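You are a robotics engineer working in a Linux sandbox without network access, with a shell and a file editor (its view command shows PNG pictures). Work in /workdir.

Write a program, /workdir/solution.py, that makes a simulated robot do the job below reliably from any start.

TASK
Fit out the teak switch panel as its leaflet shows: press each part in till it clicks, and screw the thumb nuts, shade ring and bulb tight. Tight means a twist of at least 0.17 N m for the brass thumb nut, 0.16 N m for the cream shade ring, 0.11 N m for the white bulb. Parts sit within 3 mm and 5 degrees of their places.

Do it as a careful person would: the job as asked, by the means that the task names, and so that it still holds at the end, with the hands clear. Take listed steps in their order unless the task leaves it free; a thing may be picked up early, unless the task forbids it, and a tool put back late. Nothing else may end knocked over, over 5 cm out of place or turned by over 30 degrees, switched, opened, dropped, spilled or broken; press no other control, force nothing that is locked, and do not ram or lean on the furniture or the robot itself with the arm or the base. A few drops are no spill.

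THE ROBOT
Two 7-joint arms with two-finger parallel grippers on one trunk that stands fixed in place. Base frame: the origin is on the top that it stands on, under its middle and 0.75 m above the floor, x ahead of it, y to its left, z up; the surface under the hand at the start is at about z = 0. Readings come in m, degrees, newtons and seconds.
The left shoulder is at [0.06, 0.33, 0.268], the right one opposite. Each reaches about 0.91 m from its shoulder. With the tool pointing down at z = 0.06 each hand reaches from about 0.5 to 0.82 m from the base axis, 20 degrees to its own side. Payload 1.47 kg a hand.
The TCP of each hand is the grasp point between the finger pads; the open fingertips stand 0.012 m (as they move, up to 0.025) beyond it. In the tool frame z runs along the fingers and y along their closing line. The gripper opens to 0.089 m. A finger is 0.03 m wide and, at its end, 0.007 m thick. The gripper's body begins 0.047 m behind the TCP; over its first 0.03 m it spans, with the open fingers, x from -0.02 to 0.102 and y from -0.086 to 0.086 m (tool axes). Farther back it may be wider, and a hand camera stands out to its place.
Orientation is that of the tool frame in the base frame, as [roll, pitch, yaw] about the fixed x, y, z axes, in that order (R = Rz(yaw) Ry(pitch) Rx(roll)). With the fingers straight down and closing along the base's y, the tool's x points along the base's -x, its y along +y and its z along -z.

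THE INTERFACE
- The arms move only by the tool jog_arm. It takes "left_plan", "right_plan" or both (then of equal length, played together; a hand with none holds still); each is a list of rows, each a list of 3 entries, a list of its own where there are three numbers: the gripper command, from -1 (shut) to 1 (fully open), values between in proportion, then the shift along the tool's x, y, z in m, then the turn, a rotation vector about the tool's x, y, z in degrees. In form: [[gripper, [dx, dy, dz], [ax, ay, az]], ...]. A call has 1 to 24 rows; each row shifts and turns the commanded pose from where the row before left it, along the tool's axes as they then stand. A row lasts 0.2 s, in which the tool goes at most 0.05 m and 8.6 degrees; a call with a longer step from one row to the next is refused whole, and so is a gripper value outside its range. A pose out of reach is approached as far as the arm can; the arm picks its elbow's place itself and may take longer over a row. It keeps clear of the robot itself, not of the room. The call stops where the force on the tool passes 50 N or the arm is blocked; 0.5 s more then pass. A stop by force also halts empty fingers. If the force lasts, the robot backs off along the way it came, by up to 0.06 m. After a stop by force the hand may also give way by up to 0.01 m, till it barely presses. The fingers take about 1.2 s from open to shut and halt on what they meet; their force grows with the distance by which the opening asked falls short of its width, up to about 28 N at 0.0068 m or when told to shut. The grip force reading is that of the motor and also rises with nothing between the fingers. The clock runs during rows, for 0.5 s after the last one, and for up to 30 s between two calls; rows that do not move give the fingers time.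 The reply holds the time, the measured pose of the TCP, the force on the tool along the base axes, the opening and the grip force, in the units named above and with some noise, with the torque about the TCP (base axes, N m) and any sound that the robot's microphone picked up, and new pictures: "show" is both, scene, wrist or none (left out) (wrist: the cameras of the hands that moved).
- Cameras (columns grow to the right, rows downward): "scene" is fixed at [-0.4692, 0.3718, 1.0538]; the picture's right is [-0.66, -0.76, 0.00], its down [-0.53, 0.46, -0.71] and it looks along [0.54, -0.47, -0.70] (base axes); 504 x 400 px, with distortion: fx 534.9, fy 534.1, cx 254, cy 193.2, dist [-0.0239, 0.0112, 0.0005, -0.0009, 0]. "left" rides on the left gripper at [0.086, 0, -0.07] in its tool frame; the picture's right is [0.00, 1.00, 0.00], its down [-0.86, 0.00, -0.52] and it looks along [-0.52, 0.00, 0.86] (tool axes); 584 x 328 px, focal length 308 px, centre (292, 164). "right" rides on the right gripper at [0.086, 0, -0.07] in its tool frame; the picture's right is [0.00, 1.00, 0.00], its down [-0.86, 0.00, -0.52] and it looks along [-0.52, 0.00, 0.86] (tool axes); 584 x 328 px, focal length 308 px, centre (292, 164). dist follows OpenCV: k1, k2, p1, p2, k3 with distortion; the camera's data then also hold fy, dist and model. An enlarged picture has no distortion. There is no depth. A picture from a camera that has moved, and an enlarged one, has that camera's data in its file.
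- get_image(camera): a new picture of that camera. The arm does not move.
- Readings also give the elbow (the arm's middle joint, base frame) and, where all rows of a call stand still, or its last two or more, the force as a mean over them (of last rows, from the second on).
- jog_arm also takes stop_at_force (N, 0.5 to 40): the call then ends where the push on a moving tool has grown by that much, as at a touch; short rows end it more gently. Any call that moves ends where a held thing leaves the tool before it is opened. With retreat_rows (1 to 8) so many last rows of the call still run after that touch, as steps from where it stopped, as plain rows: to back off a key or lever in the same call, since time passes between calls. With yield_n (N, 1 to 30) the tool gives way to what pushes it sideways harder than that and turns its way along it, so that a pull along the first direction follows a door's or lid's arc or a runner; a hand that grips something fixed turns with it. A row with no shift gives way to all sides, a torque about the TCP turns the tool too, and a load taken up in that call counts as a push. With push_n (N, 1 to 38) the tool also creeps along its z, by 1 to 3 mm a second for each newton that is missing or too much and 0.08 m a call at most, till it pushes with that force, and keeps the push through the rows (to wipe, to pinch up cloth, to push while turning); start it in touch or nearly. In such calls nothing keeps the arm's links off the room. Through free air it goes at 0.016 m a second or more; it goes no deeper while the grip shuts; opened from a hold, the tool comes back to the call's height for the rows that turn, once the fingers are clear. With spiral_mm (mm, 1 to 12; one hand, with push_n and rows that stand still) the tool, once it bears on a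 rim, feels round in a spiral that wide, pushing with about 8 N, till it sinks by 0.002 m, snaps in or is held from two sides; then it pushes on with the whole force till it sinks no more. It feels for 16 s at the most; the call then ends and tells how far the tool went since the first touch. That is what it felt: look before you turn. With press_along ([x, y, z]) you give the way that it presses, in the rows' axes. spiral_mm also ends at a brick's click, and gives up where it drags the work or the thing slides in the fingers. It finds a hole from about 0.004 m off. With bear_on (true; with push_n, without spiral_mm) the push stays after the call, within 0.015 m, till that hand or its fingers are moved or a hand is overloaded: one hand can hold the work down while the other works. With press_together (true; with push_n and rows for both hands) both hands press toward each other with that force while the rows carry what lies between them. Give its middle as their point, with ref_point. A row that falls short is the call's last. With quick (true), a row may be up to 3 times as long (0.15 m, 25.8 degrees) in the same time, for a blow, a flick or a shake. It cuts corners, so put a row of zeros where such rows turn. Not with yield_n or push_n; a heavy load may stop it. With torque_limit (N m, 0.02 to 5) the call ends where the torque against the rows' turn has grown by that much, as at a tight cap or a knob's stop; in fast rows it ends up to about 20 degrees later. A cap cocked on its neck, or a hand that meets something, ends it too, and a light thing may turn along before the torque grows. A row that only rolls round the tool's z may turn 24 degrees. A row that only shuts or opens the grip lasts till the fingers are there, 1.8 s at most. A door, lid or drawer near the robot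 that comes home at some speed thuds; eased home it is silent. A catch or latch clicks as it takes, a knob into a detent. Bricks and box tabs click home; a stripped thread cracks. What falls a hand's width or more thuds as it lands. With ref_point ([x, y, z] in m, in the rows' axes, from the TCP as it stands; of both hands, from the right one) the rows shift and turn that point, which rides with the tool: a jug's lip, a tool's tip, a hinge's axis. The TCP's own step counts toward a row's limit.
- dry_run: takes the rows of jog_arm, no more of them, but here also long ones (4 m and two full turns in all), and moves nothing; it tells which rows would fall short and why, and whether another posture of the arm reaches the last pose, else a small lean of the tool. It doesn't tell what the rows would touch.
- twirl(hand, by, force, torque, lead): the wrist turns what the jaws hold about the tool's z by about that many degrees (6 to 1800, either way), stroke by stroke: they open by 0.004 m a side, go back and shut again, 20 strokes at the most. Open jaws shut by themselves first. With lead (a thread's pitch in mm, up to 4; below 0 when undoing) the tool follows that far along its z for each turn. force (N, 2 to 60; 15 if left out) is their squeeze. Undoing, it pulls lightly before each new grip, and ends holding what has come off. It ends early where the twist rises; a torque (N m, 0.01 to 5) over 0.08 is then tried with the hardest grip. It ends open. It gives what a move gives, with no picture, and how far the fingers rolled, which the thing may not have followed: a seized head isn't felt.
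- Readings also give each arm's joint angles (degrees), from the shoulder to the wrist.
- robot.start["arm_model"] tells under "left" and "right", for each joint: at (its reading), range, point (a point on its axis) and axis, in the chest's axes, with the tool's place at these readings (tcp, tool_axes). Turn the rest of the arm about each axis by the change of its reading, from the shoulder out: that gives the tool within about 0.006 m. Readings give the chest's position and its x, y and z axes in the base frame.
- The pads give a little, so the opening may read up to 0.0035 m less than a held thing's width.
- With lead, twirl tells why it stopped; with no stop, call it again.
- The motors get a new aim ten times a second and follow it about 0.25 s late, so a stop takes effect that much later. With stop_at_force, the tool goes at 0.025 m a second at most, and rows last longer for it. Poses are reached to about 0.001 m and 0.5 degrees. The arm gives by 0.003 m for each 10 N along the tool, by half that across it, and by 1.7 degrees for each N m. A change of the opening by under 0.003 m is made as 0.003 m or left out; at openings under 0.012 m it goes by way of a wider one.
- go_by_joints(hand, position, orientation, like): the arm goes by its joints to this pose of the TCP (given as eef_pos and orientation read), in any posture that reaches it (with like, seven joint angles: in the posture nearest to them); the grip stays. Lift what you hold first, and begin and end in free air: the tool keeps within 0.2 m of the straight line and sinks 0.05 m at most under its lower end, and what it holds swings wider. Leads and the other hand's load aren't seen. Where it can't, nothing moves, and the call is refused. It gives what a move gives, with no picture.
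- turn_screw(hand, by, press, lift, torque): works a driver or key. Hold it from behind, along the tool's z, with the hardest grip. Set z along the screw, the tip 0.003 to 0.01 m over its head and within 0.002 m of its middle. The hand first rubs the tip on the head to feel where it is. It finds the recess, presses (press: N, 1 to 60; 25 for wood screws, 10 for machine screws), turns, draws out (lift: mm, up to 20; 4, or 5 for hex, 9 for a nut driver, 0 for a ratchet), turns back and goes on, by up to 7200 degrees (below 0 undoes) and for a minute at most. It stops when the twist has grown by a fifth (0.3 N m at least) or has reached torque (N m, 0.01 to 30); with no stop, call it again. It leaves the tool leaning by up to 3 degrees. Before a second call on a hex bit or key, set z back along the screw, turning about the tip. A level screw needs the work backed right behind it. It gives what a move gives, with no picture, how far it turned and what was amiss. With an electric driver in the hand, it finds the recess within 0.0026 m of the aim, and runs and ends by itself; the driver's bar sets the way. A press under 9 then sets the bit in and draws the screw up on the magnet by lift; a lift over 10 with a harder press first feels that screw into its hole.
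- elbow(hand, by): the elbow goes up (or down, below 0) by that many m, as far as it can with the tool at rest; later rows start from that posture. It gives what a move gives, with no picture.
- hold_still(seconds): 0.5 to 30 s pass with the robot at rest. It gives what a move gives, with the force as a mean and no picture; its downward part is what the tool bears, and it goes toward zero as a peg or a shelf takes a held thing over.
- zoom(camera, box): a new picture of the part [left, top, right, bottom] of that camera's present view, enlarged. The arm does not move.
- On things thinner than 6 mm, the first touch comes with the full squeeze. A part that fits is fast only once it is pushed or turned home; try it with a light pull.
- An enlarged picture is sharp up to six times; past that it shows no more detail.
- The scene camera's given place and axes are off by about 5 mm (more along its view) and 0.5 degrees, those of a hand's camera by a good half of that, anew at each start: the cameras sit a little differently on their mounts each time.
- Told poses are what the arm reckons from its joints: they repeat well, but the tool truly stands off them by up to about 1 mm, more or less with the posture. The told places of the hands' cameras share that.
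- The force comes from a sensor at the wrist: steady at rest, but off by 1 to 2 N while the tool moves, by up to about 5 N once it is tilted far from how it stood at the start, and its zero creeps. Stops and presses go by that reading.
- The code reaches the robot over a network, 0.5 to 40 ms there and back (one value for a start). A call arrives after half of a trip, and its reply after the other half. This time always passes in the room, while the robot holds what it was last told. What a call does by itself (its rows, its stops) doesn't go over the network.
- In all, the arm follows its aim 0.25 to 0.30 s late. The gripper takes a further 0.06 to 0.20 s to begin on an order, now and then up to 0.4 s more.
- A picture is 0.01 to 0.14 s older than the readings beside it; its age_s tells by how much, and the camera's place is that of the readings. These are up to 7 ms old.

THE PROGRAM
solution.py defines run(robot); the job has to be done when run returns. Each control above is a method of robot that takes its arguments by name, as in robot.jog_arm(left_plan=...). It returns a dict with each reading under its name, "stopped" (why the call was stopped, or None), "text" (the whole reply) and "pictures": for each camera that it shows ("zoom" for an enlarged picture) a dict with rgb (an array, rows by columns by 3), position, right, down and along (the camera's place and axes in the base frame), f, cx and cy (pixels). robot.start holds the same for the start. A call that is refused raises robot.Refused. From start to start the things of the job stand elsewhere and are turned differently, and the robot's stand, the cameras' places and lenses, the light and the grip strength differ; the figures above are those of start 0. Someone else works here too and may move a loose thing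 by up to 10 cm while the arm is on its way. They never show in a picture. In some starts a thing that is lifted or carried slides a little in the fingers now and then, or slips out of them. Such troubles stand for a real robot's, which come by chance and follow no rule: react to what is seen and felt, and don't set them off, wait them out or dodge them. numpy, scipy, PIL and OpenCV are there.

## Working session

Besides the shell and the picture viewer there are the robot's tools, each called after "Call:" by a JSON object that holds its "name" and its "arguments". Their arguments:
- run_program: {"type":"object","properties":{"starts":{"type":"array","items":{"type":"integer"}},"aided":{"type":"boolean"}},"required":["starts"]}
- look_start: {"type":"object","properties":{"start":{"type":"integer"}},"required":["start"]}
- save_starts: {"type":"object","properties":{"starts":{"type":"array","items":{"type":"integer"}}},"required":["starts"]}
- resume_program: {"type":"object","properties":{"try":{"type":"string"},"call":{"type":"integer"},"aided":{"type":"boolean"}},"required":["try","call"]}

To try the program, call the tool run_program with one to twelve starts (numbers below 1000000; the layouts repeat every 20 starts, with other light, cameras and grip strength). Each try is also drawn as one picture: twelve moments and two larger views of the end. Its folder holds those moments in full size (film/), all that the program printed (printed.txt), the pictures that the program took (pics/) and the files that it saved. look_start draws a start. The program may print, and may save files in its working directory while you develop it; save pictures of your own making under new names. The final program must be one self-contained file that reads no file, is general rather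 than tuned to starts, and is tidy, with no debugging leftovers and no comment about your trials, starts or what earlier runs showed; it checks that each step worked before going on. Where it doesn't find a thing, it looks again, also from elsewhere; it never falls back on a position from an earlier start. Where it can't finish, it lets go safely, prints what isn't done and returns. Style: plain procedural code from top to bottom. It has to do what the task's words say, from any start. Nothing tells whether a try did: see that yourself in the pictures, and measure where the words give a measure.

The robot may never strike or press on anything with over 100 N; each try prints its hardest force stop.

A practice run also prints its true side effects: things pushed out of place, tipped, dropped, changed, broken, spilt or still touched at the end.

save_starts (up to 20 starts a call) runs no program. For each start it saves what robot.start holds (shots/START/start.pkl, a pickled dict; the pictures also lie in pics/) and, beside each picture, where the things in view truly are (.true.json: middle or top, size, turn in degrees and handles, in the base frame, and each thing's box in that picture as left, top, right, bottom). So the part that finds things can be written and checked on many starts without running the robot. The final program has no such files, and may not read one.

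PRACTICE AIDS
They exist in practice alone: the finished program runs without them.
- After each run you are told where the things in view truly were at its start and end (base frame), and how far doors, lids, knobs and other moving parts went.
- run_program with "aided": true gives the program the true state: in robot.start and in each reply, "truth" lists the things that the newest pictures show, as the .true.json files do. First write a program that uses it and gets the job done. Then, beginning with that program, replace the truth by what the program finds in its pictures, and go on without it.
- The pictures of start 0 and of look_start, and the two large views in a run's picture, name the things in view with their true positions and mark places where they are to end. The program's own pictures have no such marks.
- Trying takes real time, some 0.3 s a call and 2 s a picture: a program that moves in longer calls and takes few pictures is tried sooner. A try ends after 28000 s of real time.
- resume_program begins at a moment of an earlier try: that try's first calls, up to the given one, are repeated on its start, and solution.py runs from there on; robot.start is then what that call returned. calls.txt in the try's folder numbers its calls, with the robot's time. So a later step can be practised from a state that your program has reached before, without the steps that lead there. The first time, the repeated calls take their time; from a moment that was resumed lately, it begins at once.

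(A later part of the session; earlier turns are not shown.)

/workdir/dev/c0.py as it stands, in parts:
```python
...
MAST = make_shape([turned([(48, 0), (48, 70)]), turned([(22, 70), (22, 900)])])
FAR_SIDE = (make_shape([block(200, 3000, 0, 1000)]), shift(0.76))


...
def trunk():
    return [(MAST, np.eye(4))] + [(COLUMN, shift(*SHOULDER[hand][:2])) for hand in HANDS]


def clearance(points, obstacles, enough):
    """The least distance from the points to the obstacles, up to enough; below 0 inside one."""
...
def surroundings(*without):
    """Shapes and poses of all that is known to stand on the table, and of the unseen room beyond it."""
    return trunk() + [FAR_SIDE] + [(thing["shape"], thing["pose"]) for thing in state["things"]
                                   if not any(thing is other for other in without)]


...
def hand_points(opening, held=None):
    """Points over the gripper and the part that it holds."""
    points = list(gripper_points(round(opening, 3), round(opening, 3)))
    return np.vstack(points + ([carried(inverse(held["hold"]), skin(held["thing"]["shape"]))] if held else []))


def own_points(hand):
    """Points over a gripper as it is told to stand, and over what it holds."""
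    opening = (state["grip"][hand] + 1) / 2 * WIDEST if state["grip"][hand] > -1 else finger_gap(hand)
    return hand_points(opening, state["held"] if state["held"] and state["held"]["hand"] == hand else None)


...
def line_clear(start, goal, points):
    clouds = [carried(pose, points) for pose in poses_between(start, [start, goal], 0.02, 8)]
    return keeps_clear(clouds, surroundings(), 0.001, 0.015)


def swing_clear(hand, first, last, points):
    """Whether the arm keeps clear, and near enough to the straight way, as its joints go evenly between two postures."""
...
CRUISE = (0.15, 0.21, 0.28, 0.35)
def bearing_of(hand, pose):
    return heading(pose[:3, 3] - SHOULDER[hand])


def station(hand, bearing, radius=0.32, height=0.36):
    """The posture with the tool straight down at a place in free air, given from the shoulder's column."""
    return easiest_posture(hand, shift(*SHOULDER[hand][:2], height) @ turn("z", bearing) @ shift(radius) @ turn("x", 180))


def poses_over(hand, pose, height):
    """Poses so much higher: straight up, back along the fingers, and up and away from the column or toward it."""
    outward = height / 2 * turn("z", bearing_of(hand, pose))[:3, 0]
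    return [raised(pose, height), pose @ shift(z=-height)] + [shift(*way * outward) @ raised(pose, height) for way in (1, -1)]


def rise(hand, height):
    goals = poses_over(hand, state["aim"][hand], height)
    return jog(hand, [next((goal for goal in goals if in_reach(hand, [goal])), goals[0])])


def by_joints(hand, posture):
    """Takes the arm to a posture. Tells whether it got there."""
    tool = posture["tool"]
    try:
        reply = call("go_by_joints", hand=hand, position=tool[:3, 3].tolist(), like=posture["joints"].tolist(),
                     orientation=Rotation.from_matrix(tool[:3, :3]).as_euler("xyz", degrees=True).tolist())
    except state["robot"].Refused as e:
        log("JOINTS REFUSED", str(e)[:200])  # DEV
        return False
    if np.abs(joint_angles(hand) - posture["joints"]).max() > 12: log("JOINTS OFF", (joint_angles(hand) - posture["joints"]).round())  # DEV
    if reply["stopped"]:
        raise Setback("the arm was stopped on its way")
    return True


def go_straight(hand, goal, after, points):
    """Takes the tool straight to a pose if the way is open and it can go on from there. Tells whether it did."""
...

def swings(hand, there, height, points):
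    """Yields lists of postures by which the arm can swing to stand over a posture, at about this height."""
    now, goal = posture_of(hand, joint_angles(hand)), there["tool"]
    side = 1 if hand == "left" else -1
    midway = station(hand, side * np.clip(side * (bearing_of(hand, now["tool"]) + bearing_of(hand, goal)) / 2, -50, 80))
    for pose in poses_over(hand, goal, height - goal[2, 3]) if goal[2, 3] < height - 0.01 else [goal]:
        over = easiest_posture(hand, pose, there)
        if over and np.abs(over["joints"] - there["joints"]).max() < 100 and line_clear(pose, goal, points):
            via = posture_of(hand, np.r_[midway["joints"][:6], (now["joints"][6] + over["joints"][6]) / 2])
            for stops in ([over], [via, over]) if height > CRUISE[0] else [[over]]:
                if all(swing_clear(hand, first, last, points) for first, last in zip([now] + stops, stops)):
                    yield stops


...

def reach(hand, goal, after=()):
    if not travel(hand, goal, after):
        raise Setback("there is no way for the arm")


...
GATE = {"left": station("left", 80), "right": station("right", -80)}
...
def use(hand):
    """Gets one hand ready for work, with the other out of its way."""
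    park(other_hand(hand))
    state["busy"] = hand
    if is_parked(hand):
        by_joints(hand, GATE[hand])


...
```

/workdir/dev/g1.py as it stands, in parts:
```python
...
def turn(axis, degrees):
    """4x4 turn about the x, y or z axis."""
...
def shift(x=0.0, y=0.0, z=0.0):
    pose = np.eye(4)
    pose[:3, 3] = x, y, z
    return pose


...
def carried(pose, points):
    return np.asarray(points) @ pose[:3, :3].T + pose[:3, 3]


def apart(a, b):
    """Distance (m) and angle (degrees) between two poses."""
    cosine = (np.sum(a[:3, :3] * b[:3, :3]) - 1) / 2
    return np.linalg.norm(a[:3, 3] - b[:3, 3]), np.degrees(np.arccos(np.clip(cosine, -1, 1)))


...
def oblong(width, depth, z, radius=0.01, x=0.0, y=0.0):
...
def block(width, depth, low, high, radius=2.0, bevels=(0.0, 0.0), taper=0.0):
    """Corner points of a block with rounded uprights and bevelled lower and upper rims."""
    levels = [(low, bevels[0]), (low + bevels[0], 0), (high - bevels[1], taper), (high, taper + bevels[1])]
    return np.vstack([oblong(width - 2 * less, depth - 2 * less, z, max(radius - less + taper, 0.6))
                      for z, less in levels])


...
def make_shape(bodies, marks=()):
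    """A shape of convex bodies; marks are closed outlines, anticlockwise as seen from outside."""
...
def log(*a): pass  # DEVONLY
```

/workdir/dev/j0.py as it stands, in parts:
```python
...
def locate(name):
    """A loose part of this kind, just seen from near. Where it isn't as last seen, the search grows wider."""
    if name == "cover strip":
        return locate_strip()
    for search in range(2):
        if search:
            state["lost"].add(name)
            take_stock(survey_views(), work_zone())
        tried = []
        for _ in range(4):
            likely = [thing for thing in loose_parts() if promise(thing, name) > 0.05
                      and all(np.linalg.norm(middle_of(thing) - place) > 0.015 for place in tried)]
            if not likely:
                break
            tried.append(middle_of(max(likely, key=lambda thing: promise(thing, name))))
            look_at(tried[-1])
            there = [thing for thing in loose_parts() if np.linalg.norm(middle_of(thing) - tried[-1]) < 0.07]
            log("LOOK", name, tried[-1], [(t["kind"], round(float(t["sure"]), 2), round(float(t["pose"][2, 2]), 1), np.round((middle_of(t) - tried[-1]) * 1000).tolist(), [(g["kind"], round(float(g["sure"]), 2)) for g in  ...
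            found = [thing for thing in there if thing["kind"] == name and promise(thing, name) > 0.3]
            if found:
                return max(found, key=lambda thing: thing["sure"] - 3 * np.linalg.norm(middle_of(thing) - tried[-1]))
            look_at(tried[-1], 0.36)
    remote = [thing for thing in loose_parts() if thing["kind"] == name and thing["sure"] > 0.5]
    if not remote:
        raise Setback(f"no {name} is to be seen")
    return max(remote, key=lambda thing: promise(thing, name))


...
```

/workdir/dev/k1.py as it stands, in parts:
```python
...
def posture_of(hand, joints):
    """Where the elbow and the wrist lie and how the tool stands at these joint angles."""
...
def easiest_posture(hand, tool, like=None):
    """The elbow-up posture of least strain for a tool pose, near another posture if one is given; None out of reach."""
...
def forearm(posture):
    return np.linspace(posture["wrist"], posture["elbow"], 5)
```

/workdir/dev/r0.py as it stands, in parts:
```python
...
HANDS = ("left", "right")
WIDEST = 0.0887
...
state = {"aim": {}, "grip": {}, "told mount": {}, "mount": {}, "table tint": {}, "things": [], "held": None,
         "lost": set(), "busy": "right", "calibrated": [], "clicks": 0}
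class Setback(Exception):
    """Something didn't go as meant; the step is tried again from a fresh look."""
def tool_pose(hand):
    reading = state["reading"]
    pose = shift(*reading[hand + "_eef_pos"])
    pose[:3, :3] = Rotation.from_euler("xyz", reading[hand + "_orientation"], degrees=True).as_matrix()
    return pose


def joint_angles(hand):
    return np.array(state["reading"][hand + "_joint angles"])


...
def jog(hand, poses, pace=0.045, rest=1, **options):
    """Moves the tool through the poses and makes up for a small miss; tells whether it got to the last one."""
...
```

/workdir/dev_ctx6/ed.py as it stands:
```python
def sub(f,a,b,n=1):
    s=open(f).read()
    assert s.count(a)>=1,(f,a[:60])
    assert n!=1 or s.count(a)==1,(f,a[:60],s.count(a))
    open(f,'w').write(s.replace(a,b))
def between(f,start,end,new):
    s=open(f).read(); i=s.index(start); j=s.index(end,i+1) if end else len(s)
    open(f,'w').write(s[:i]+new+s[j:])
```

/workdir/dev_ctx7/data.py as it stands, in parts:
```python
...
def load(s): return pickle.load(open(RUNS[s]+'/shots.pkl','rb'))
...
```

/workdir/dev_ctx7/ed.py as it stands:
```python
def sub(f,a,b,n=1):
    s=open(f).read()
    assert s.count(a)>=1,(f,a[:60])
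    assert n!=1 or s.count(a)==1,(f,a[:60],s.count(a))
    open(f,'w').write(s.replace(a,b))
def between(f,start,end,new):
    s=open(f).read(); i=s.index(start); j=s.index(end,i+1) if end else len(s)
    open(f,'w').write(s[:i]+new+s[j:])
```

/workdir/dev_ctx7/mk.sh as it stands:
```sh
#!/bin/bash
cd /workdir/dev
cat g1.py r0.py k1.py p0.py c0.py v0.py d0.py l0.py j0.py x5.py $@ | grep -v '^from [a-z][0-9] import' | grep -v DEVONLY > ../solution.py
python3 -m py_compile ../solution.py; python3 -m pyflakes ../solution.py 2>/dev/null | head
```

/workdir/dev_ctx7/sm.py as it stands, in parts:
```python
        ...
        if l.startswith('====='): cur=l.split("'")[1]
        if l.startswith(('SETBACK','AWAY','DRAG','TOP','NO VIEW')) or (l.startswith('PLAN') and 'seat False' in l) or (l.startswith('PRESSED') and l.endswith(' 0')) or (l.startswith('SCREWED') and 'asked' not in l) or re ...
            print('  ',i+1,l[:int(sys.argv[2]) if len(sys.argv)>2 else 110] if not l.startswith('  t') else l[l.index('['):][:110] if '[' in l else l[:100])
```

```bash
cd /workdir/runs; cut -c1-200 032_start4/log.txt; grep -v "^SPOT\|^THING\|^  t" 032_start2/log.txt | cut -c1-200;  grep "^  t" 032_start2/log.txt | head -40 | cut -c1-150
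```

```text
  t1 jog r 549.7 -329.8 280.0 | -180.0 0.1 180.0 F -0.6 0.4 0.4 T -0.07 -0.08 -0.01 g 0.0888 0.1 q -74 45 100 103 -44 88 -148   
  t2 jog r 549.0 -329.7 350.2 | -180.0 0.1 180.0 F 0.0 0.3 -0.1 T -0.05 0.00 -0.01 g 0.0888 0.0 q -71 41 102 92 -40 97 -151   
TRAVEL no swing
KEYS ['stopped', 'text', '1.00 times; it has an f, cx and cy of its own', 'truth', 'pictures']
SHOT 0
SHOT 1
SHOT 2
SHOT 3
SHOT 4
SHOT 5
SHOT 6
SHOT 7
SHOT 8
SHOT 9
SHOT 10
MOUNT right 8 [-1.08 -0.06 -1.11 -0.18  0.19  0.    0.36  0.05  0.04] 0.78
SETTLE 0.0022 0.1
SHOT 11
SHOT 12
SHOT 13
SHOT 14
MOUNT left 7 [ 0.01 -0.38  0.47 -0.11  0.39  0.92  0.1   0.01  0.02] 0.82
SHOT 15
LOOK [0.331 0.231 0.022] 0.48 [('red module', 0.71, 1.0), ('knob', 0.27, -0.0)]
SHOT 16
LOOK [0.287 0.282 0.01 ] 0.53 [('red module', 0.59, 1.0), ('knob', 0.34, 1.0), ('thumb nut', 0.35, -0.0)]
SHOT 17
LOOK [0.291 0.415 0.022] 0.67 [('white module', 0.49, 1.0), ('white module', 0.51, 1.0)]
SHOT 18
LOOK [0.363 0.28  0.013] 0.53 [('knob', 0.28, 1.0), ('red module', 0.68, 1.0)]
SHOT 19
LOOK [0.292 0.341 0.009] 0.59 [('thumb nut', 0.45, 1.0)]
  t4 go_ r 115.6 -644.7 360.7 | -179.9 0.1 -79.8 F 0.0 -0.3 0.2 T 0.06 0.00 0.00 g 0.0888 0.1 q -77 -30 -2 123 -1 87 1   
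  t4 jog r 115.0 -645.4 359.2 | -179.9 0.1 -79.9 F 0.2 -0.3 0.4 T 0.06 0.04 0.00 g 0.0888 0.0 q -77 -30 -2 123 -1 87 1   
  t7 go_ r -273.1 -728.6 300.3 | -179.9 0.2 -130.0 F 0.1 -0.5 0.1 T 0.08 0.02 0.01 g 0.0888 0.0 q -125 8 -5 95 1 77 -0   
  t9 go_ l 309.4 76.3 295.5 | 179.9 -31.2 -90.0 F 0.2 0.3 0.2 T -0.03 0.02 -0.01 g 0.0888 0.0 q 38 -39 -5 148 27 57 -69   
  t10 jog l 308.6 75.6 295.5 | 179.9 -31.1 -90.2 F 0.3 0.0 0.1 T -0.01 0.04 -0.01 g 0.0888 0.1 q 38 -39 -5 148 27 57 -69   
  t11 jog l 308.7 75.6 295.5 | 179.9 -31.1 -90.2 F 0.2 0.0 0.1 T -0.01 0.03 -0.01 g 0.0888 0.0 q 38 -39 -5 148 27 57 -69   
  t13 go_ l 309.2 306.3 295.1 | -179.8 -31.2 -90.2 F 0.1 0.2 0.3 T -0.01 0.02 -0.01 g 0.0888 0.1 q -11 -42 -9 145 24 87 -110   
  t14 jog l 309.3 306.1 295.2 | 179.7 -30.7 -90.0 F 0.1 0.1 0.0 T -0.02 0.01 0.00 g 0.0888 0.1 q -11 -42 -8 144 24 87 -110   
  t14 jog l 309.2 306.1 295.1 | 179.7 -30.8 -90.0 F 0.2 0.1 0.1 T -0.02 0.03 -0.01 g 0.0888 0.0 q -11 -42 -8 144 24 87 -110   
  t17 go_ l 309.3 535.8 295.4 | -179.9 -30.9 -89.9 F 0.1 0.1 -0.1 T -0.02 0.01 -0.01 g 0.0888 0.0 q -47 -11 -6 118 17 98 -144   
  t18 jog l 309.3 535.8 295.4 | -179.9 -31.0 -89.9 F 0.1 0.0 0.0 T 0.00 0.01 -0.01 g 0.0888 0.1 q -47 -11 -6 118 17 98 -144   
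  t18 jog l 309.3 535.8 295.4 | -179.9 -31.0 -89.9 F 0.3 0.0 0.1 T 0.00 0.03 -0.02 g 0.0888 0.0 q -47 -11 -6 118 17 98 -144   
  t23 go_ l 115.1 645.1 359.5 | -180.0 0.0 79.9 F 0.3 0.0 -0.4 T -0.01 0.04 0.00 g 0.0888 0.1 q -77 -30 -2 123 -1 87 1   
  t24 jog l 116.6 645.0 360.8 | -180.0 0.0 79.8 F -0.1 -0.2 -0.2 T 0.03 -0.02 0.00 g 0.0888 0.1 q -77 -30 -2 123 -1 87 1   
  t26 go_ l -275.6 728.2 299.3 | -179.9 0.1 130.1 F 0.0 0.1 -0.4 T -0.02 0.01 0.00 g 0.0888 0.0 q -125 8 -5 95 1 77 -0   
  t27 go_ r 117.6 -644.0 359.6 | 179.8 -0.2 -80.1 F 0.0 -0.7 0.3 T 0.11 -0.01 0.00 g 0.0888 0.1 q -77 -31 -2 124 -1 87 2   
  t32 go_ r 309.7 -134.0 295.7 | 179.8 -31.1 -89.9 F -0.5 -0.2 0.7 T 0.08 -0.06 0.05 g 0.0888 0.1 q 48 -12 5 119 -18 98 143   
  t33 jog r 307.9 -134.1 295.4 | -179.7 -30.8 -90.2 F 0.0 -0.6 0.6 T 0.13 -0.01 0.01 g 0.0888 0.1 q 48 -13 5 120 -18 98 144   
  t34 jog r 308.0 -134.1 295.4 | -179.7 -30.8 -90.2 F 0.0 -0.7 0.6 T 0.14 -0.01 0.01 g 0.0888 0.0 q 48 -13 5 120 -18 98 144   
  t35 go_ r 308.7 -364.8 295.3 | 180.0 -31.0 -89.9 F 0.0 -0.9 0.4 T 0.15 0.01 0.01 g 0.0888 0.1 q 13 -43 6 145 -26 87 110   
  t36 jog r 309.2 -363.0 295.5 | -179.9 -31.1 -89.8 F -0.1 -0.8 0.6 T 0.16 -0.01 0.01 g 0.0888 0.1 q 13 -43 6 145 -26 87 110   
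  t37 jog r 309.1 -363.0 295.4 | -179.9 -31.1 -89.8 F -0.1 -0.9 0.6 T 0.16 -0.02 0.02 g 0.0888 0.0 q 13 -43 6 145 -26 87 110   
  t39 go_ r 309.5 -584.4 295.7 | 179.9 -30.9 -90.0 F 0.2 -0.6 0.7 T 0.14 0.01 0.01 g 0.0888 0.1 q -38 -39 5 147 -27 57 69   
  t40 jog r 308.6 -583.8 295.3 | 179.9 -31.0 -90.1 F 0.1 -0.5 0.5 T 0.10 0.02 0.01 g 0.0888 0.1 q -38 -39 5 148 -27 57 69   
  t41 jog r 308.6 -583.9 295.3 | 179.9 -31.0 -90.1 F 0.2 -0.5 0.5 T 0.11 0.03 0.00 g 0.0888 0.0 q -38 -39 5 148 -27 57 69   
  t42 go_ r 308.9 -804.5 295.4 | 179.8 -30.9 -90.1 F -0.2 -0.8 0.3 T 0.12 -0.03 0.02 g 0.0888 0.1 q -62 -6 4 123 -25 40 48   
  t43 jog r 308.6 -803.2 295.6 | -179.9 -31.3 -89.7 F -0.2 -0.6 0.7 T 0.13 -0.02 0.03 g 0.0888 0.1 q -62 -7 4 124 -25 38 48   
  t44 jog r 308.8 -803.2 295.8 | -179.8 -31.4 -89.7 F -0.1 -0.6 0.8 T 0.13 0.00 0.02 g 0.0888 0.1 q -62 -7 4 124 -25 38 48   
  t51 go_ r 267.3 -366.3 210.1 | -179.7 -31.0 79.7 F -0.2 -0.2 0.2 T 0.01 -0.01 -0.01 g 0.0888 0.1 q -30 -46 -8 159 22 81 -122   
  t52 jog r 266.8 -366.6 138.2 | -180.0 -31.0 80.1 F -0.3 -0.5 0.4 T 0.03 -0.02 -0.01 g 0.0888 0.1 q -29 -39 -10 168 23 67 -128   
  t53 jog r 266.8 -366.6 138.2 | -180.0 -30.9 80.1 F -0.3 -0.5 0.4 T 0.04 -0.02 -0.01 g 0.0888 0.1 q -29 -39 -10 168 23 67 -128   
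  t54 jog r 266.1 -367.3 209.8 | 179.9 -30.9 80.1 F -0.1 -0.3 0.2 T 0.03 0.01 0.00 g 0.0888 0.1 q -30 -46 -9 160 22 81 -122   
  t57 go_ r 277.4 -331.6 210.2 | -179.9 -15.8 0.3 F -0.7 -0.6 0.0 T 0.10 -0.08 0.03 g 0.0888 0.0 q 0 -76 -1 173 -0 68 -0   
  t58 jog r 277.2 -331.4 192.5 | 179.7 -16.1 -0.2 F -0.1 -0.3 0.5 T 0.06 0.03 0.02 g 0.0888 0.1 q -0 -78 0 176 -0 65 0   
  t59 jog r 277.3 -331.4 192.7 | 179.7 -16.2 -0.2 F -0.1 -0.4 0.5 T 0.07 0.02 0.02 g 0.0888 0.0 q -0 -78 0 176 -0 65 0   
  t60 jog r 277.2 -331.4 209.8 | 179.7 -16.2 -0.2 F 0.2 -0.2 0.6 T 0.04 0.07 0.01 g 0.0888 0.0 q -0 -77 0 173 -0 68 0   
  t63 go_ r 265.5 -294.5 210.7 | 179.9 -31.1 -80.0 F -0.3 -0.7 0.5 T 0.13 -0.04 0.04 g 0.0888 0.0 q 33 -46 6 159 -23 82 123   
  t64 jog r 265.0 -295.1 138.3 | 179.8 -31.2 -79.9 F -0.1 -0.6 0.5 T 0.12 0.00 0.02 g 0.0888 0.1 q 31 -39 7 168 -25 68 129   
  t65 jog r 264.9 -295.2 138.3 | 179.9 -31.1 -79.9 F 0.0 -0.6 0.6 T 0.12 0.01 0.02 g 0.0888 0.1 q 31 -39 7 168 -25 68 129   
  t66 jog r 264.2 -294.5 209.3 | -179.7 -30.9 -80.2 F -0.5 -0.8 0.6 T 0.16 -0.05 0.05 g 0.0888 0.1 q 33 -47 7 160 -23 82 123   
```

```bash
cd /workdir/dev; cat > t17.py <<'E'
from d0 import *
import pickle,glob
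for s in range(20):
    st=pickle.load(open(f'/workdir/shots/{s}/start.pkl','rb'))
    state['reading']=st
    print(s,*[ (h,np.round(st[h+'_eef_pos'],2).tolist(),np.round(st[h+'_joint angles']).astype(int).tolist()) for h in HANDS])
hand='right'
now=posture_of(hand,np.array([-71,41,102,92,-40,97,-151.]))
pts=hand_points(WIDEST)
for last in (GATE[hand],station(hand,-40)):
    stages=[posture_of(hand,j) for j in np.linspace(now['joints'],last['joints'],12)]
    for s in stages: print(s['tool'][:3,3].round(2),s['elbow'].round(2),round(clearance(carried(s['tool'],pts),surroundings(),0.1),3),round(clearance(forearm(s),surroundings()[3:],0.2),3))
E
OMP_NUM_THREADS=1 python3 t17.py
```

```text
0 ('left', [0.39, -0.05, 0.32], [45, 4, 5, 96, 0, 79, -131]) ('right', [0.19, -0.71, 0.36], [-70, -15, -2, 111, 0, 83, 109])
1 ('left', [0.34, 0.2, 0.35], [52, -36, -18, 128, -11, 88, -143]) ('right', [0.45, -0.12, 0.26], [34, -6, -5, 118, -1, 68, -151])
2 ('left', [0.39, -0.04, 0.31], [44, 4, 5, 100, 0, 76, -131]) ('right', [0.37, -0.46, 0.32], [-60, -32, 28, 127, 14, 82, 142])
3 ('left', [0.46, -0.01, 0.26], [28, 10, 14, 100, -3, 70, -138]) ('right', [0.07, -0.73, 0.36], [-87, -15, -2, 111, 0, 84, 92])
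4 ('left', [0.35, 0.18, 0.34], [44, -30, -12, 126, -6, 84, -146]) ('right', [0.55, -0.33, 0.22], [-74, 48, 96, 110, -49, 81, -145])
5 ('left', [0.46, -0.05, 0.23], [38, 16, 7, 97, -2, 67, -135]) ('right', [0.33, -0.51, 0.28], [-54, -32, 16, 136, 9, 75, 138])
6 ('left', [0.39, -0.05, 0.31], [42, 5, 8, 98, -1, 77, -130]) ('right', [0.55, -0.33, 0.31], [106, -41, -80, 99, -40, 90, -150])
7 ('left', [0.38, -0.07, 0.34], [48, 8, 3, 89, 0, 83, -128]) ('right', [0.36, -0.54, 0.36], [-58, -23, 18, 118, 7, 85, 138])
8 ('left', [0.39, 0.24, 0.27], [80, -45, -49, 132, -32, 82, -134]) ('right', [0.53, -0.07, 0.34], [6, 12, 27, 84, -6, 85, -148])
9 ('left', [0.46, -0.07, 0.23], [41, 18, 5, 94, -2, 68, -134]) ('right', [0.55, -0.33, 0.23], [106, -47, -84, 109, -47, 81, -146])
10 ('left', [0.46, -0.04, 0.25], [39, 14, 4, 95, -1, 71, -136]) ('right', [0.38, -0.48, 0.36], [-62, -28, 27, 119, 12, 86, 141])
11 ('left', [0.39, -0.03, 0.32], [38, 2, 10, 100, 0, 78, -132]) ('right', [0.55, -0.33, 0.32], [104, -32, -84, 98, -32, 86, -156])
12 ('left', [0.39, 0.05, 0.29], [40, -9, 0, 116, 0, 73, -140]) ('right', [0.42, -0.36, 0.32], [-58, -32, 41, 124, 21, 82, 156])
13 ('left', [0.46, -0.03, 0.23], [35, 14, 8, 100, -2, 66, -136]) ('right', [0.41, -0.48, 0.31], [-65, -24, 35, 122, 14, 78, 144])
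14 ('left', [0.39, 0.04, 0.29], [32, -8, 8, 115, 1, 73, -140]) ('right', [0.25, -0.68, 0.29], [-94, -18, 28, 122, 9, 74, 110])
15 ('left', [0.46, -0.08, 0.27], [41, 18, 6, 88, -2, 74, -133]) ('right', [0.38, -0.52, 0.36], [-62, -23, 24, 116, 9, 85, 140])
16 ('left', [0.39, -0.05, 0.3], [42, 5, 8, 100, -1, 76, -130]) ('right', [0.43, -0.33, 0.3], [63, -35, -49, 124, -26, 82, -156])
17 ('left', [0.46, -0.02, 0.28], [30, 11, 12, 95, -2, 74, -137]) ('right', [0.07, -0.73, 0.25], [-87, -14, -2, 128, 0, 66, 92])
18 ('left', [0.39, -0.04, 0.3], [44, 4, 5, 100, 0, 76, -131]) ('right', [0.2, -0.71, 0.29], [-69, -15, 0, 122, 0, 73, 110])
19 ('left', [0.39, -0.03, 0.28], [43, 3, 5, 106, 0, 71, -132]) ('right', [0.36, -0.53, 0.34], [-54, -24, 17, 121, 7, 82, 140])
[ 0.55 -0.33  0.34] [ 0.17 -0.49  0.5 ] 0.056 0.176
[ 0.53 -0.37  0.3 ] [ 0.16 -0.47  0.51] 0.044 0.165
[ 0.51 -0.41  0.27] [ 0.15 -0.45  0.52] 0.034 0.161
[ 0.48 -0.46  0.26] [ 0.14 -0.43  0.54] 0.043 0.167
[ 0.45 -0.51  0.25] [ 0.13 -0.41  0.55] 0.072 0.183
[ 0.41 -0.55  0.25] [ 0.12 -0.39  0.55] 0.096 0.2
[ 0.36 -0.59  0.26] [ 0.11 -0.37  0.56] 0.1 0.2
[ 0.31 -0.62  0.28] [ 0.1  -0.34  0.56] 0.1 0.2
[ 0.26 -0.64  0.3 ] [ 0.08 -0.32  0.56] 0.1 0.2
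[ 0.21 -0.65  0.32] [ 0.07 -0.29  0.56] 0.1 0.2
[ 0.16 -0.65  0.34] [ 0.06 -0.26  0.56] 0.1 0.2
[ 0.12 -0.65  0.36] [ 0.04 -0.23  0.55] 0.1 0.2
[ 0.55 -0.33  0.34] [ 0.17 -0.49  0.5 ] 0.056 0.176
[ 0.54 -0.34  0.3 ] [ 0.17 -0.46  0.51] 0.045 0.163
[ 0.52 -0.35  0.27] [ 0.17 -0.44  0.52] 0.034 0.156
[ 0.5  -0.38  0.26] [ 0.16 -0.41  0.54] 0.033 0.156
[ 0.48 -0.4   0.25] [ 0.15 -0.39  0.55] 0.045 0.163
[ 0.46 -0.43  0.25] [ 0.14 -0.37  0.55] 0.068 0.176
[ 0.44 -0.46  0.26] [ 0.12 -0.35  0.56] 0.077 0.197
[ 0.41 -0.48  0.28] [ 0.1  -0.33  0.56] 0.1 0.2
[ 0.39 -0.5   0.3 ] [ 0.07 -0.31  0.56] 0.1 0.2
[ 0.36 -0.52  0.32] [ 0.04 -0.29  0.56] 0.1 0.2
[ 0.33 -0.53  0.34] [ 0.01 -0.28  0.56] 0.1 0.2
[ 0.31 -0.54  0.36] [-0.02 -0.26  0.55] 0.1 0.2
```

```bash
cd /workdir/dev; python3 - <<'E'
from ed import *
between('c0.py','def swings(hand','def reach(hand','''def lookout(hand, bearing):
    """A high station near this bearing with nothing else near."""
    side = 1 if hand == "left" else -1
    return station(hand, side * np.clip(side * bearing, -50, 80))


def straighten(hand):
    """Draws a hand that stands high in to a lookout and lets the arm take its easiest posture there."""
    start = state["aim"][hand]
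    rest = lookout(hand, bearing_of(hand, start))
    drawn_in = shift(*(rest["tool"] - start)[:3, 3]) @ start
    if line_clear(start, drawn_in, own_points(hand)):
        jog(hand, [drawn_in])
    if tool_pose(hand)[2, 3] > 0.28:
        by_joints(hand, rest)


def swings(hand, there, height, points):
    """Yields lists of postures by which the arm can swing to stand over a posture, at about this height."""
    now, goal = posture_of(hand, joint_angles(hand)), there["tool"]
    midway = lookout(hand, (bearing_of(hand, now["tool"]) + bearing_of(hand, goal)) / 2)
    for pose in poses_over(hand, goal, height - goal[2, 3]) if goal[2, 3] < height - 0.01 else [goal]:
        over = easiest_posture(hand, pose, there)
        if over and np.abs(over["joints"] - there["joints"]).max() < 100 and line_clear(pose, goal, points):
            via = posture_of(hand, np.r_[midway["joints"][:6], (now["joints"][6] + over["joints"][6]) / 2])
            for stops in ([over], [via, over]) if height > CRUISE[0] else [[over]]:
                if all(swing_clear(hand, first, last, points) for first, last in zip([now] + stops, stops)):
                    yield stops


def swing_over(hand, there, points, lowest):
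    """Rises no higher than need be and swings the arm to stand over a posture. Returns the posture reached, or None."""
    for height in [height for height in CRUISE if height >= lowest]:
        if tool_pose(hand)[2, 3] < height - 0.01:
            rise(hand, height - tool_pose(hand)[2, 3])
        stops = next(swings(hand, there, height, points), None)
        if stops and all(by_joints(hand, stop) for stop in stops):
            return stops[-1]
    return None


def travel(hand, goal, after=(), lowest=0.0):
    """Takes the tool, and what it holds, over all that stands on the table to a pose in free air from which it can go
    on through some more poses. Tells whether it got there."""
    points = own_points(hand)
    there = easiest_posture(hand, goal, easiest_posture(hand, after[0]) if after else None)
    if not there:
        return False
    if np.abs(there["joints"] - joint_angles(hand)).max() < 30 and go_straight(hand, goal, after, points):
        return True
    over = swing_over(hand, there, points, lowest)
    if not over:
        log("TRAVEL no swing")  # DEV
        straighten(hand)
        over = swing_over(hand, there, points, lowest)
    if not over or go_straight(hand, goal, after, points):
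        return bool(over)
    log("TRAVEL no descent")  # DEV
    return (over["tool"] is not goal and swing_clear(hand, over, there, points) and by_joints(hand, there)
            and go_straight(hand, goal, after, points))


''')
sub('c0.py','''        raise Setback("the arm was stopped on its way")
    return True
''','''        raise Setback("the arm was stopped on its way")
    if apart(tool, tool_pose(hand))[0] < 0.002:
        state["aim"][hand] = tool
    return True
''')
sub('j0.py','thing["sure"] > 0.5]','thing["sure"] > 0.53]')
sub('sm.py',"'TOP','NO VIEW')","'TOP','NO VIEW','TRAVEL','JOINTS')")
E
./mk.sh x7.py
```

```text
(no output)
```

Call:
{"name": "run_program", "arguments": {"starts": [4]}}

```text
start 4: the program crashed; ended at 163 s after 143 calls; force stops 1, the hardest at 50 N; side effects: fm leaflet is still touched; picture: runs/033_start4/film.png
truly, at the start (base frame, m): teak board middle [0.269, -0.022, 0.034], turned -92.0 degrees; cream cover strip middle [0.44, -0.02, 0.005], turned -92.0 degrees; white switch module middle [0.534, 0.204, 0.022], turned 76.0 degrees; brown switch module middle [0.262, 0.212, 0.022], turned 105.0 degrees; white switch module middle [0.188, 0.185, 0.022], turned -67.0 degrees; brown switch module middle [0.176, 0.33, 0.022], turned 171.0 degrees; black bell push module middle [0.338, 0.303, 0.022], turned -75.0 degrees; brass thumb nut middle [0.395, 0.16, 0.009], turned -43.0 degrees; brass thumb nut middle [0.418, 0.235, 0.009], turned -38.0 degrees; porcelain fuse carrier middle [0.167, 0.413, 0.022], turned -121.0 degrees; porcelain fuse carrier middle [0.244, 0.281, 0.022], turned 30.0 degrees; white socket module middle [0.29, -0.451, 0.015], turned -140.0 degrees; brown socket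 module middle [0.23, -0.307, 0.015], turned -38.0 degrees; black charger middle [0.071, -0.223, 0.011], turned -156.0 degrees; green night light middle [0.46, -0.214, 0.013], turned -28.0 degrees; grey regulator module middle [0.338, -0.261, 0.021], turned 138.0 degrees
truly, at the end (base frame, m): teak board middle [0.269, -0.022, 0.034], turned -92.0 degrees; cream cover strip middle [0.44, -0.02, 0.005], turned -92.0 degrees; white switch module middle [0.534, 0.204, 0.022], turned 76.0 degrees; brown switch module middle [0.262, 0.212, 0.022], turned 105.0 degrees; white switch module middle [0.188, 0.185, 0.022], turned -67.0 degrees; brown switch module middle [0.176, 0.33, 0.022], turned 171.0 degrees; black bell push module middle [0.338, 0.303, 0.022], turned -75.0 degrees; brass thumb nut middle [0.395, 0.16, 0.009], turned -43.0 degrees; brass thumb nut middle [0.418, 0.235, 0.009], turned -38.0 degrees; porcelain fuse carrier middle [0.167, 0.413, 0.022], turned -121.0 degrees; porcelain fuse carrier middle [0.244, 0.281, 0.022], turned 30.0 degrees; black charger middle [0.071, -0.223, 0.011], turned -156.0 degrees; green night light middle [0.46, -0.214, 0.013], turned -28.0 degrees; leaflet middle [0.613, 0.834, 0.139], turned -90.0 degrees; blue impeller middle [0.405, 0.617, 0.021], turned -90.0 degrees; top bracket middle [0.29, 0.64, 0.005], turned -90.0 degrees
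Traceback (most recent call last):
  File "solution.py", line 2312, in run
    look_at(place)
    ~~~~~~~^^^^^^^
  File "solution.py", line 1644, in look_at
    view = view_of(place, distance)
  File "solution.py", line 1533, in view_of
    view = view_from(option["hand"], option["tool"])
  File "solution.py", line 1522, in view_from
    if not travel(hand, tool, lowest=lowest):
           ~~~~~~^^^^^^^^^^^^^^^^^^^^^^^^^^^
  File "solution.py", line 753, in travel
    if not over or go_straight(hand, goal, after, points):
                   ~~~~~~~~~~~^^^^^^^^^^^^^^^^^^^^^^^^^^^
  File "solution.py", line 694, in go_straight
    raise Setback("the arm was stopped on its way")
<run_path>.Setback: the arm was stopped on its way
```

```bash
cd /workdir/runs; grep "THING stand\|THING clutter\|^LOOK\|TRAVEL\|JOINTS\|dry" 033_start4/log.txt | cut -c1-200; grep "^  t" 033_start4/log.txt | head -6 | cut -c1-150; tail -8 033_start4/log.txt | cut -c1-330
```

```text
TRAVEL no swing
THING stand [ 0.614 -0.037  0.13 ] 1.0 0 [0.25  0.435 0.26 ]
THING clutter [-0.009  0.632  0.015] 1.0 0 [0.006 0.045 0.03 ]
THING clutter [ 0.094 -0.521  0.015] 1.0 0 [0.039 0.006 0.03 ]
THING clutter [0.211 0.682 0.08 ] 1.0 0 [0.057 0.054 0.16 ]
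THING clutter [0.196 0.701 0.015] 1.0 0 [0.027 0.015 0.03 ]
THING clutter [0.208 0.542 0.015] 1.0 0 [0.015 0.009 0.03 ]
THING clutter [0.208 0.602 0.015] 1.0 0 [0.015 0.015 0.03 ]
THING clutter [0.21  0.491 0.015] 1.0 0 [0.012 0.009 0.03 ]
THING clutter [0.289 0.674 0.015] 1.0 0 [0.027 0.045 0.03 ]
THING clutter [0.4   0.635 0.08 ] 1.0 0 [0.111 0.111 0.16 ]
THING clutter [ 0.507 -0.521  0.015] 1.0 0 [0.084 0.006 0.03 ]
LOOK [0.288 0.477 0.01 ] 0.5 [('knob', 0.26, 1.0), ('thumb nut', 0.36, 1.0)]
LOOK [0.363 0.477 0.01 ] 0.5 [('knob', 0.3, 1.0)]
LOOK [0.291 0.608 0.022] 0.63 [('white module', 0.5, 1.0), ('white module', 0.46, 1.0), ('white module', 0.53, 1.0), ('thumb nut', 0.42, 1.0)]
LOOK [0.398 0.573 0.039] 0.59 []
  t1 jog r 549.1 -330.3 280.0 | -180.0 0.0 180.0 F -0.4 0.4 0.3 T -0.08 -0.07 0.00 g 0.0888 0.1 q -74 45 100 103 -44 88 -148   
  t2 jog r 549.4 -329.4 350.0 | -180.0 0.1 180.0 F -0.1 0.3 0.1 T -0.05 -0.01 0.00 g 0.0888 0.0 q -71 41 102 92 -40 97 -150   
  t4 jog r 379.5 -330.0 359.5 | -180.0 0.1 179.9 F -0.1 -0.1 0.1 T 0.00 -0.02 0.01 g 0.0888 0.1 q -102 56 137 120 -36 104 -139   
  t8 go_ r 380.1 -330.2 360.0 | -179.8 0.1 -0.1 F -0.1 0.3 0.0 T -0.05 -0.02 -0.01 g 0.0888 0.0 q -0 -30 0 123 0 87 -0   
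  t10 go_ r 115.1 -645.2 360.3 | -180.0 0.1 -80.0 F -0.2 0.2 0.3 T -0.03 -0.02 -0.01 g 0.0888 0.1 q -77 -30 -2 123 -1 87 1   
  t11 jog r 115.9 -645.0 360.0 | 179.8 0.0 -79.9 F -0.2 0.3 -0.1 T -0.04 -0.02 -0.01 g 0.0888 0.1 q -77 -30 -2 123 -1 87 1   
SPOT [0.414 0.625 0.015] None
SPOT [0.351 0.595 0.015] None
SPOT [0.384 0.601 0.015] None
LOOK [0.398 0.573 0.039] 0.59 []
  t156 jog l 390.0 533.4 210.5 | -179.8 -31.0 79.9 F 0.2 1.7 1.6 T -0.36 0.09 0.00 g 0.0888 0.0 q -26 -25 5 151 -36 43 84   
  t159 go_ l 329.2 503.1 360.8 | 179.9 -0.1 20.3 F 0.0 -0.1 0.0 T 0.01 0.00 0.00 g 0.0888 0.1 q -32 -30 -1 123 -0 87 -12   
  t162 go_ l 588.0 683.2 211.2 | -179.4 -46.5 -40.7 F -2.7 -1.7 2.0 T 0.12 -0.29 0.22 g 0.0892 0.1 q -55 32 9 86 46 68 -108   
  t164 jog l 585.6 692.7 173.1 | -175.5 -46.1 -42.5 F -4.4 -3.7 3.4 T 0.15 -0.31 0.23 g 0.0872 0.1 q -55 34 9 90 48 62 -114  STOP ['stopped in row 4 (left hand): the force on the tool passed its limit at 50 N (the readings are from after the stop); the commanded pose is now the measured one']
```

View /workdir/runs/033_start4/film.png

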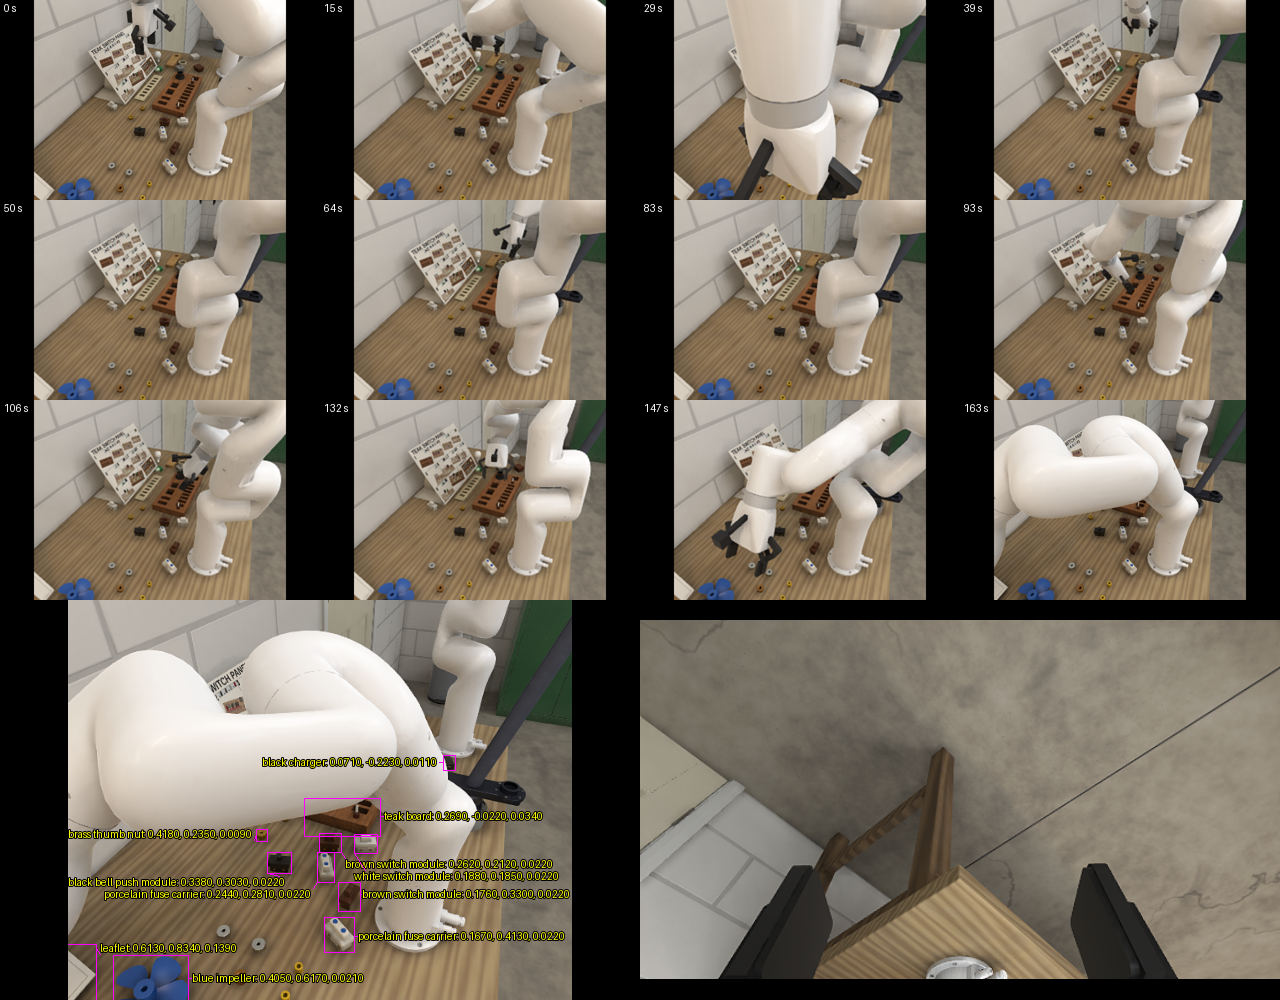

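```bash
cd /workdir/dev; python3 - <<'E'
from ed import *
sub('c0.py','''FAR_SIDE = (make_shape([block(200, 3000, 0, 1000)]), shift(0.76))
''','''# What the first look round doesn't cover may hold a wall (ahead), or other work and its leaflet (to the left).
UNSEEN = [(make_shape([block(200, 3000, 0, 1000)]), shift(0.76)), (make_shape([block(700, 500, 0, 160)]), shift(0.35, 0.97)),
          (make_shape([np.vstack([oblong(250, 600, 0), oblong(100, 600, 270, x=75)])]), shift(0.6, 0.89))]
''')
sub('c0.py','trunk() + [FAR_SIDE] +','trunk() + UNSEEN +')
sub('c0.py','and of the unseen room beyond it','and of the unseen room round it')
E
grep -n FAR_SIDE *.py; cat > x7.py <<'E'
def run(robot):
    state.update(robot=robot, reading=robot.start)
    for hand in HANDS:
        state["aim"][hand], state["grip"][hand] = tool_pose(hand), 1.0
    use("left")
    for a,b in [(shift(0.6,0.3,0.13)@turn("z",-60)@turn("x",180),shift(0.5,-0.1,0.13)@turn("z",20)@turn("x",180)),(shift(0.3,0.45,0.06)@turn("z",-100)@turn("x",180),shift(0.2,-0.25,0.06)@turn("z",0)@turn("x",180)@turn("y",10))]:
        log("go",travel("left",a,lowest=0.25)); q0=joint_angles("left"); pb=easiest_posture("left",b)
        log([posture_of("left",j)["tool"][:3,3].round(3).tolist() for j in np.linspace(q0,pb["joints"],8)])
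        try: by_joints("left",pb)
        except Setback: pass
        log("SHARE",(joint_angles("left")-q0)/(pb["joints"]-q0),pb["joints"]-q0)
E
./mk.sh x7.py
```

```text
(no output)
```

Call:
{"name": "run_program", "arguments": {"starts": [4], "aided": true}}

```text
start 4: the program ran to its end; ended at 34 s after 20 calls; force stops 0; side effects: sb base is still touched; picture: runs/034_start4/film.png
truly, at the start (base frame, m): teak board middle [0.269, -0.022, 0.034], turned -92.0 degrees; cream cover strip middle [0.44, -0.02, 0.005], turned -92.0 degrees; white switch module middle [0.534, 0.204, 0.022], turned 76.0 degrees; brown switch module middle [0.262, 0.212, 0.022], turned 105.0 degrees; white switch module middle [0.188, 0.185, 0.022], turned -67.0 degrees; brown switch module middle [0.176, 0.33, 0.022], turned 171.0 degrees; black bell push module middle [0.338, 0.303, 0.022], turned -75.0 degrees; brass thumb nut middle [0.395, 0.16, 0.009], turned -43.0 degrees; brass thumb nut middle [0.418, 0.235, 0.009], turned -38.0 degrees; porcelain fuse carrier middle [0.167, 0.413, 0.022], turned -121.0 degrees; porcelain fuse carrier middle [0.244, 0.281, 0.022], turned 30.0 degrees; white socket module middle [0.29, -0.451, 0.015], turned -140.0 degrees; brown socket module middle [0.23, -0.307, 0.015], turned -38.0 degrees; black charger middle [0.071, -0.223, 0.011], turned -156.0 degrees; green night light middle [0.46, -0.214, 0.013], turned -28.0 degrees; grey regulator module middle [0.338, -0.261, 0.021], turned 138.0 degrees
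truly, at the end (base frame, m): teak board middle [0.185, -0.102, 0.034], turned -113.0 degrees; cream cover strip middle [0.44, -0.02, 0.005], turned -92.0 degrees; white switch module middle [0.534, 0.204, 0.022], turned 76.0 degrees; brown switch module middle [0.262, 0.212, 0.022], turned 105.0 degrees; white switch module middle [0.188, 0.185, 0.022], turned -67.0 degrees; brown switch module middle [0.176, 0.33, 0.022], turned 171.0 degrees; black bell push module middle [0.338, 0.303, 0.022], turned -75.0 degrees; brass thumb nut middle [0.395, 0.16, 0.009], turned -43.0 degrees; brass thumb nut middle [0.418, 0.235, 0.009], turned -38.0 degrees; porcelain fuse carrier middle [0.167, 0.413, 0.022], turned -121.0 degrees; porcelain fuse carrier middle [0.244, 0.281, 0.022], turned 30.0 degrees; white socket module middle [0.29, -0.451, 0.015], turned -140.0 degrees; brown socket module middle [0.23, -0.307, 0.015], turned -38.0 degrees; black charger middle [0.03, -0.228, 0.011], turned -173.0 degrees; green night light middle [0.46, -0.214, 0.013], turned -28.0 degrees; grey regulator module middle [0.338, -0.261, 0.021], turned 138.0 degrees
```

```bash
cd /workdir/runs; grep -A4 "^go" 034_start4/log.txt | cut -c1-260
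```

```text
go False
[[0.343, 0.181, 0.36], [0.379, 0.144, 0.348], [0.411, 0.105, 0.33], [0.44, 0.064, 0.303], [0.464, 0.021, 0.27], [0.483, -0.021, 0.229], [0.495, -0.062, 0.182], [0.5, -0.1, 0.13]]
  t20 go_ l 500.2 -99.4 128.6 | -179.9 0.1 19.9 F 0.2 -0.3 -0.4 T 0.04 0.03 0.00 g 0.0888 0.1 q 46 34 -3 87 2 60 63   
SHARE [0.97  1.002 0.818 0.999 0.846 1.001 1.002] [ 19.182  63.456  -3.422 -36.019   2.246 -27.468  63.   ]
  t22 jog l 500.0 -100.1 281.3 | 179.8 0.1 19.8 F 0.2 0.0 0.0 T -0.01 0.01 0.01 g 0.0888 0.1 q 46 29 -3 69 1 82 63   
--
go True
[[0.3, 0.45, 0.06], [0.372, 0.396, 0.074], [0.43, 0.312, 0.083], [0.461, 0.204, 0.087], [0.457, 0.081, 0.087], [0.412, -0.045, 0.082], [0.325, -0.16, 0.073], [0.2, -0.25, 0.06]]
  t34 go_ l 201.0 -249.3 60.0 | -179.8 -10.1 0.0 F 3.1 2.2 2.0 T 0.03 0.08 -0.15 g 0.0888 0.3 q 80 35 -2 98 -13 46 88   
SHARE [0.983 1.    0.226 1.003 1.165 1.03  1.005] [108.02   54.29   -2.657 -70.517  -9.953  14.956 212.6  ]
```

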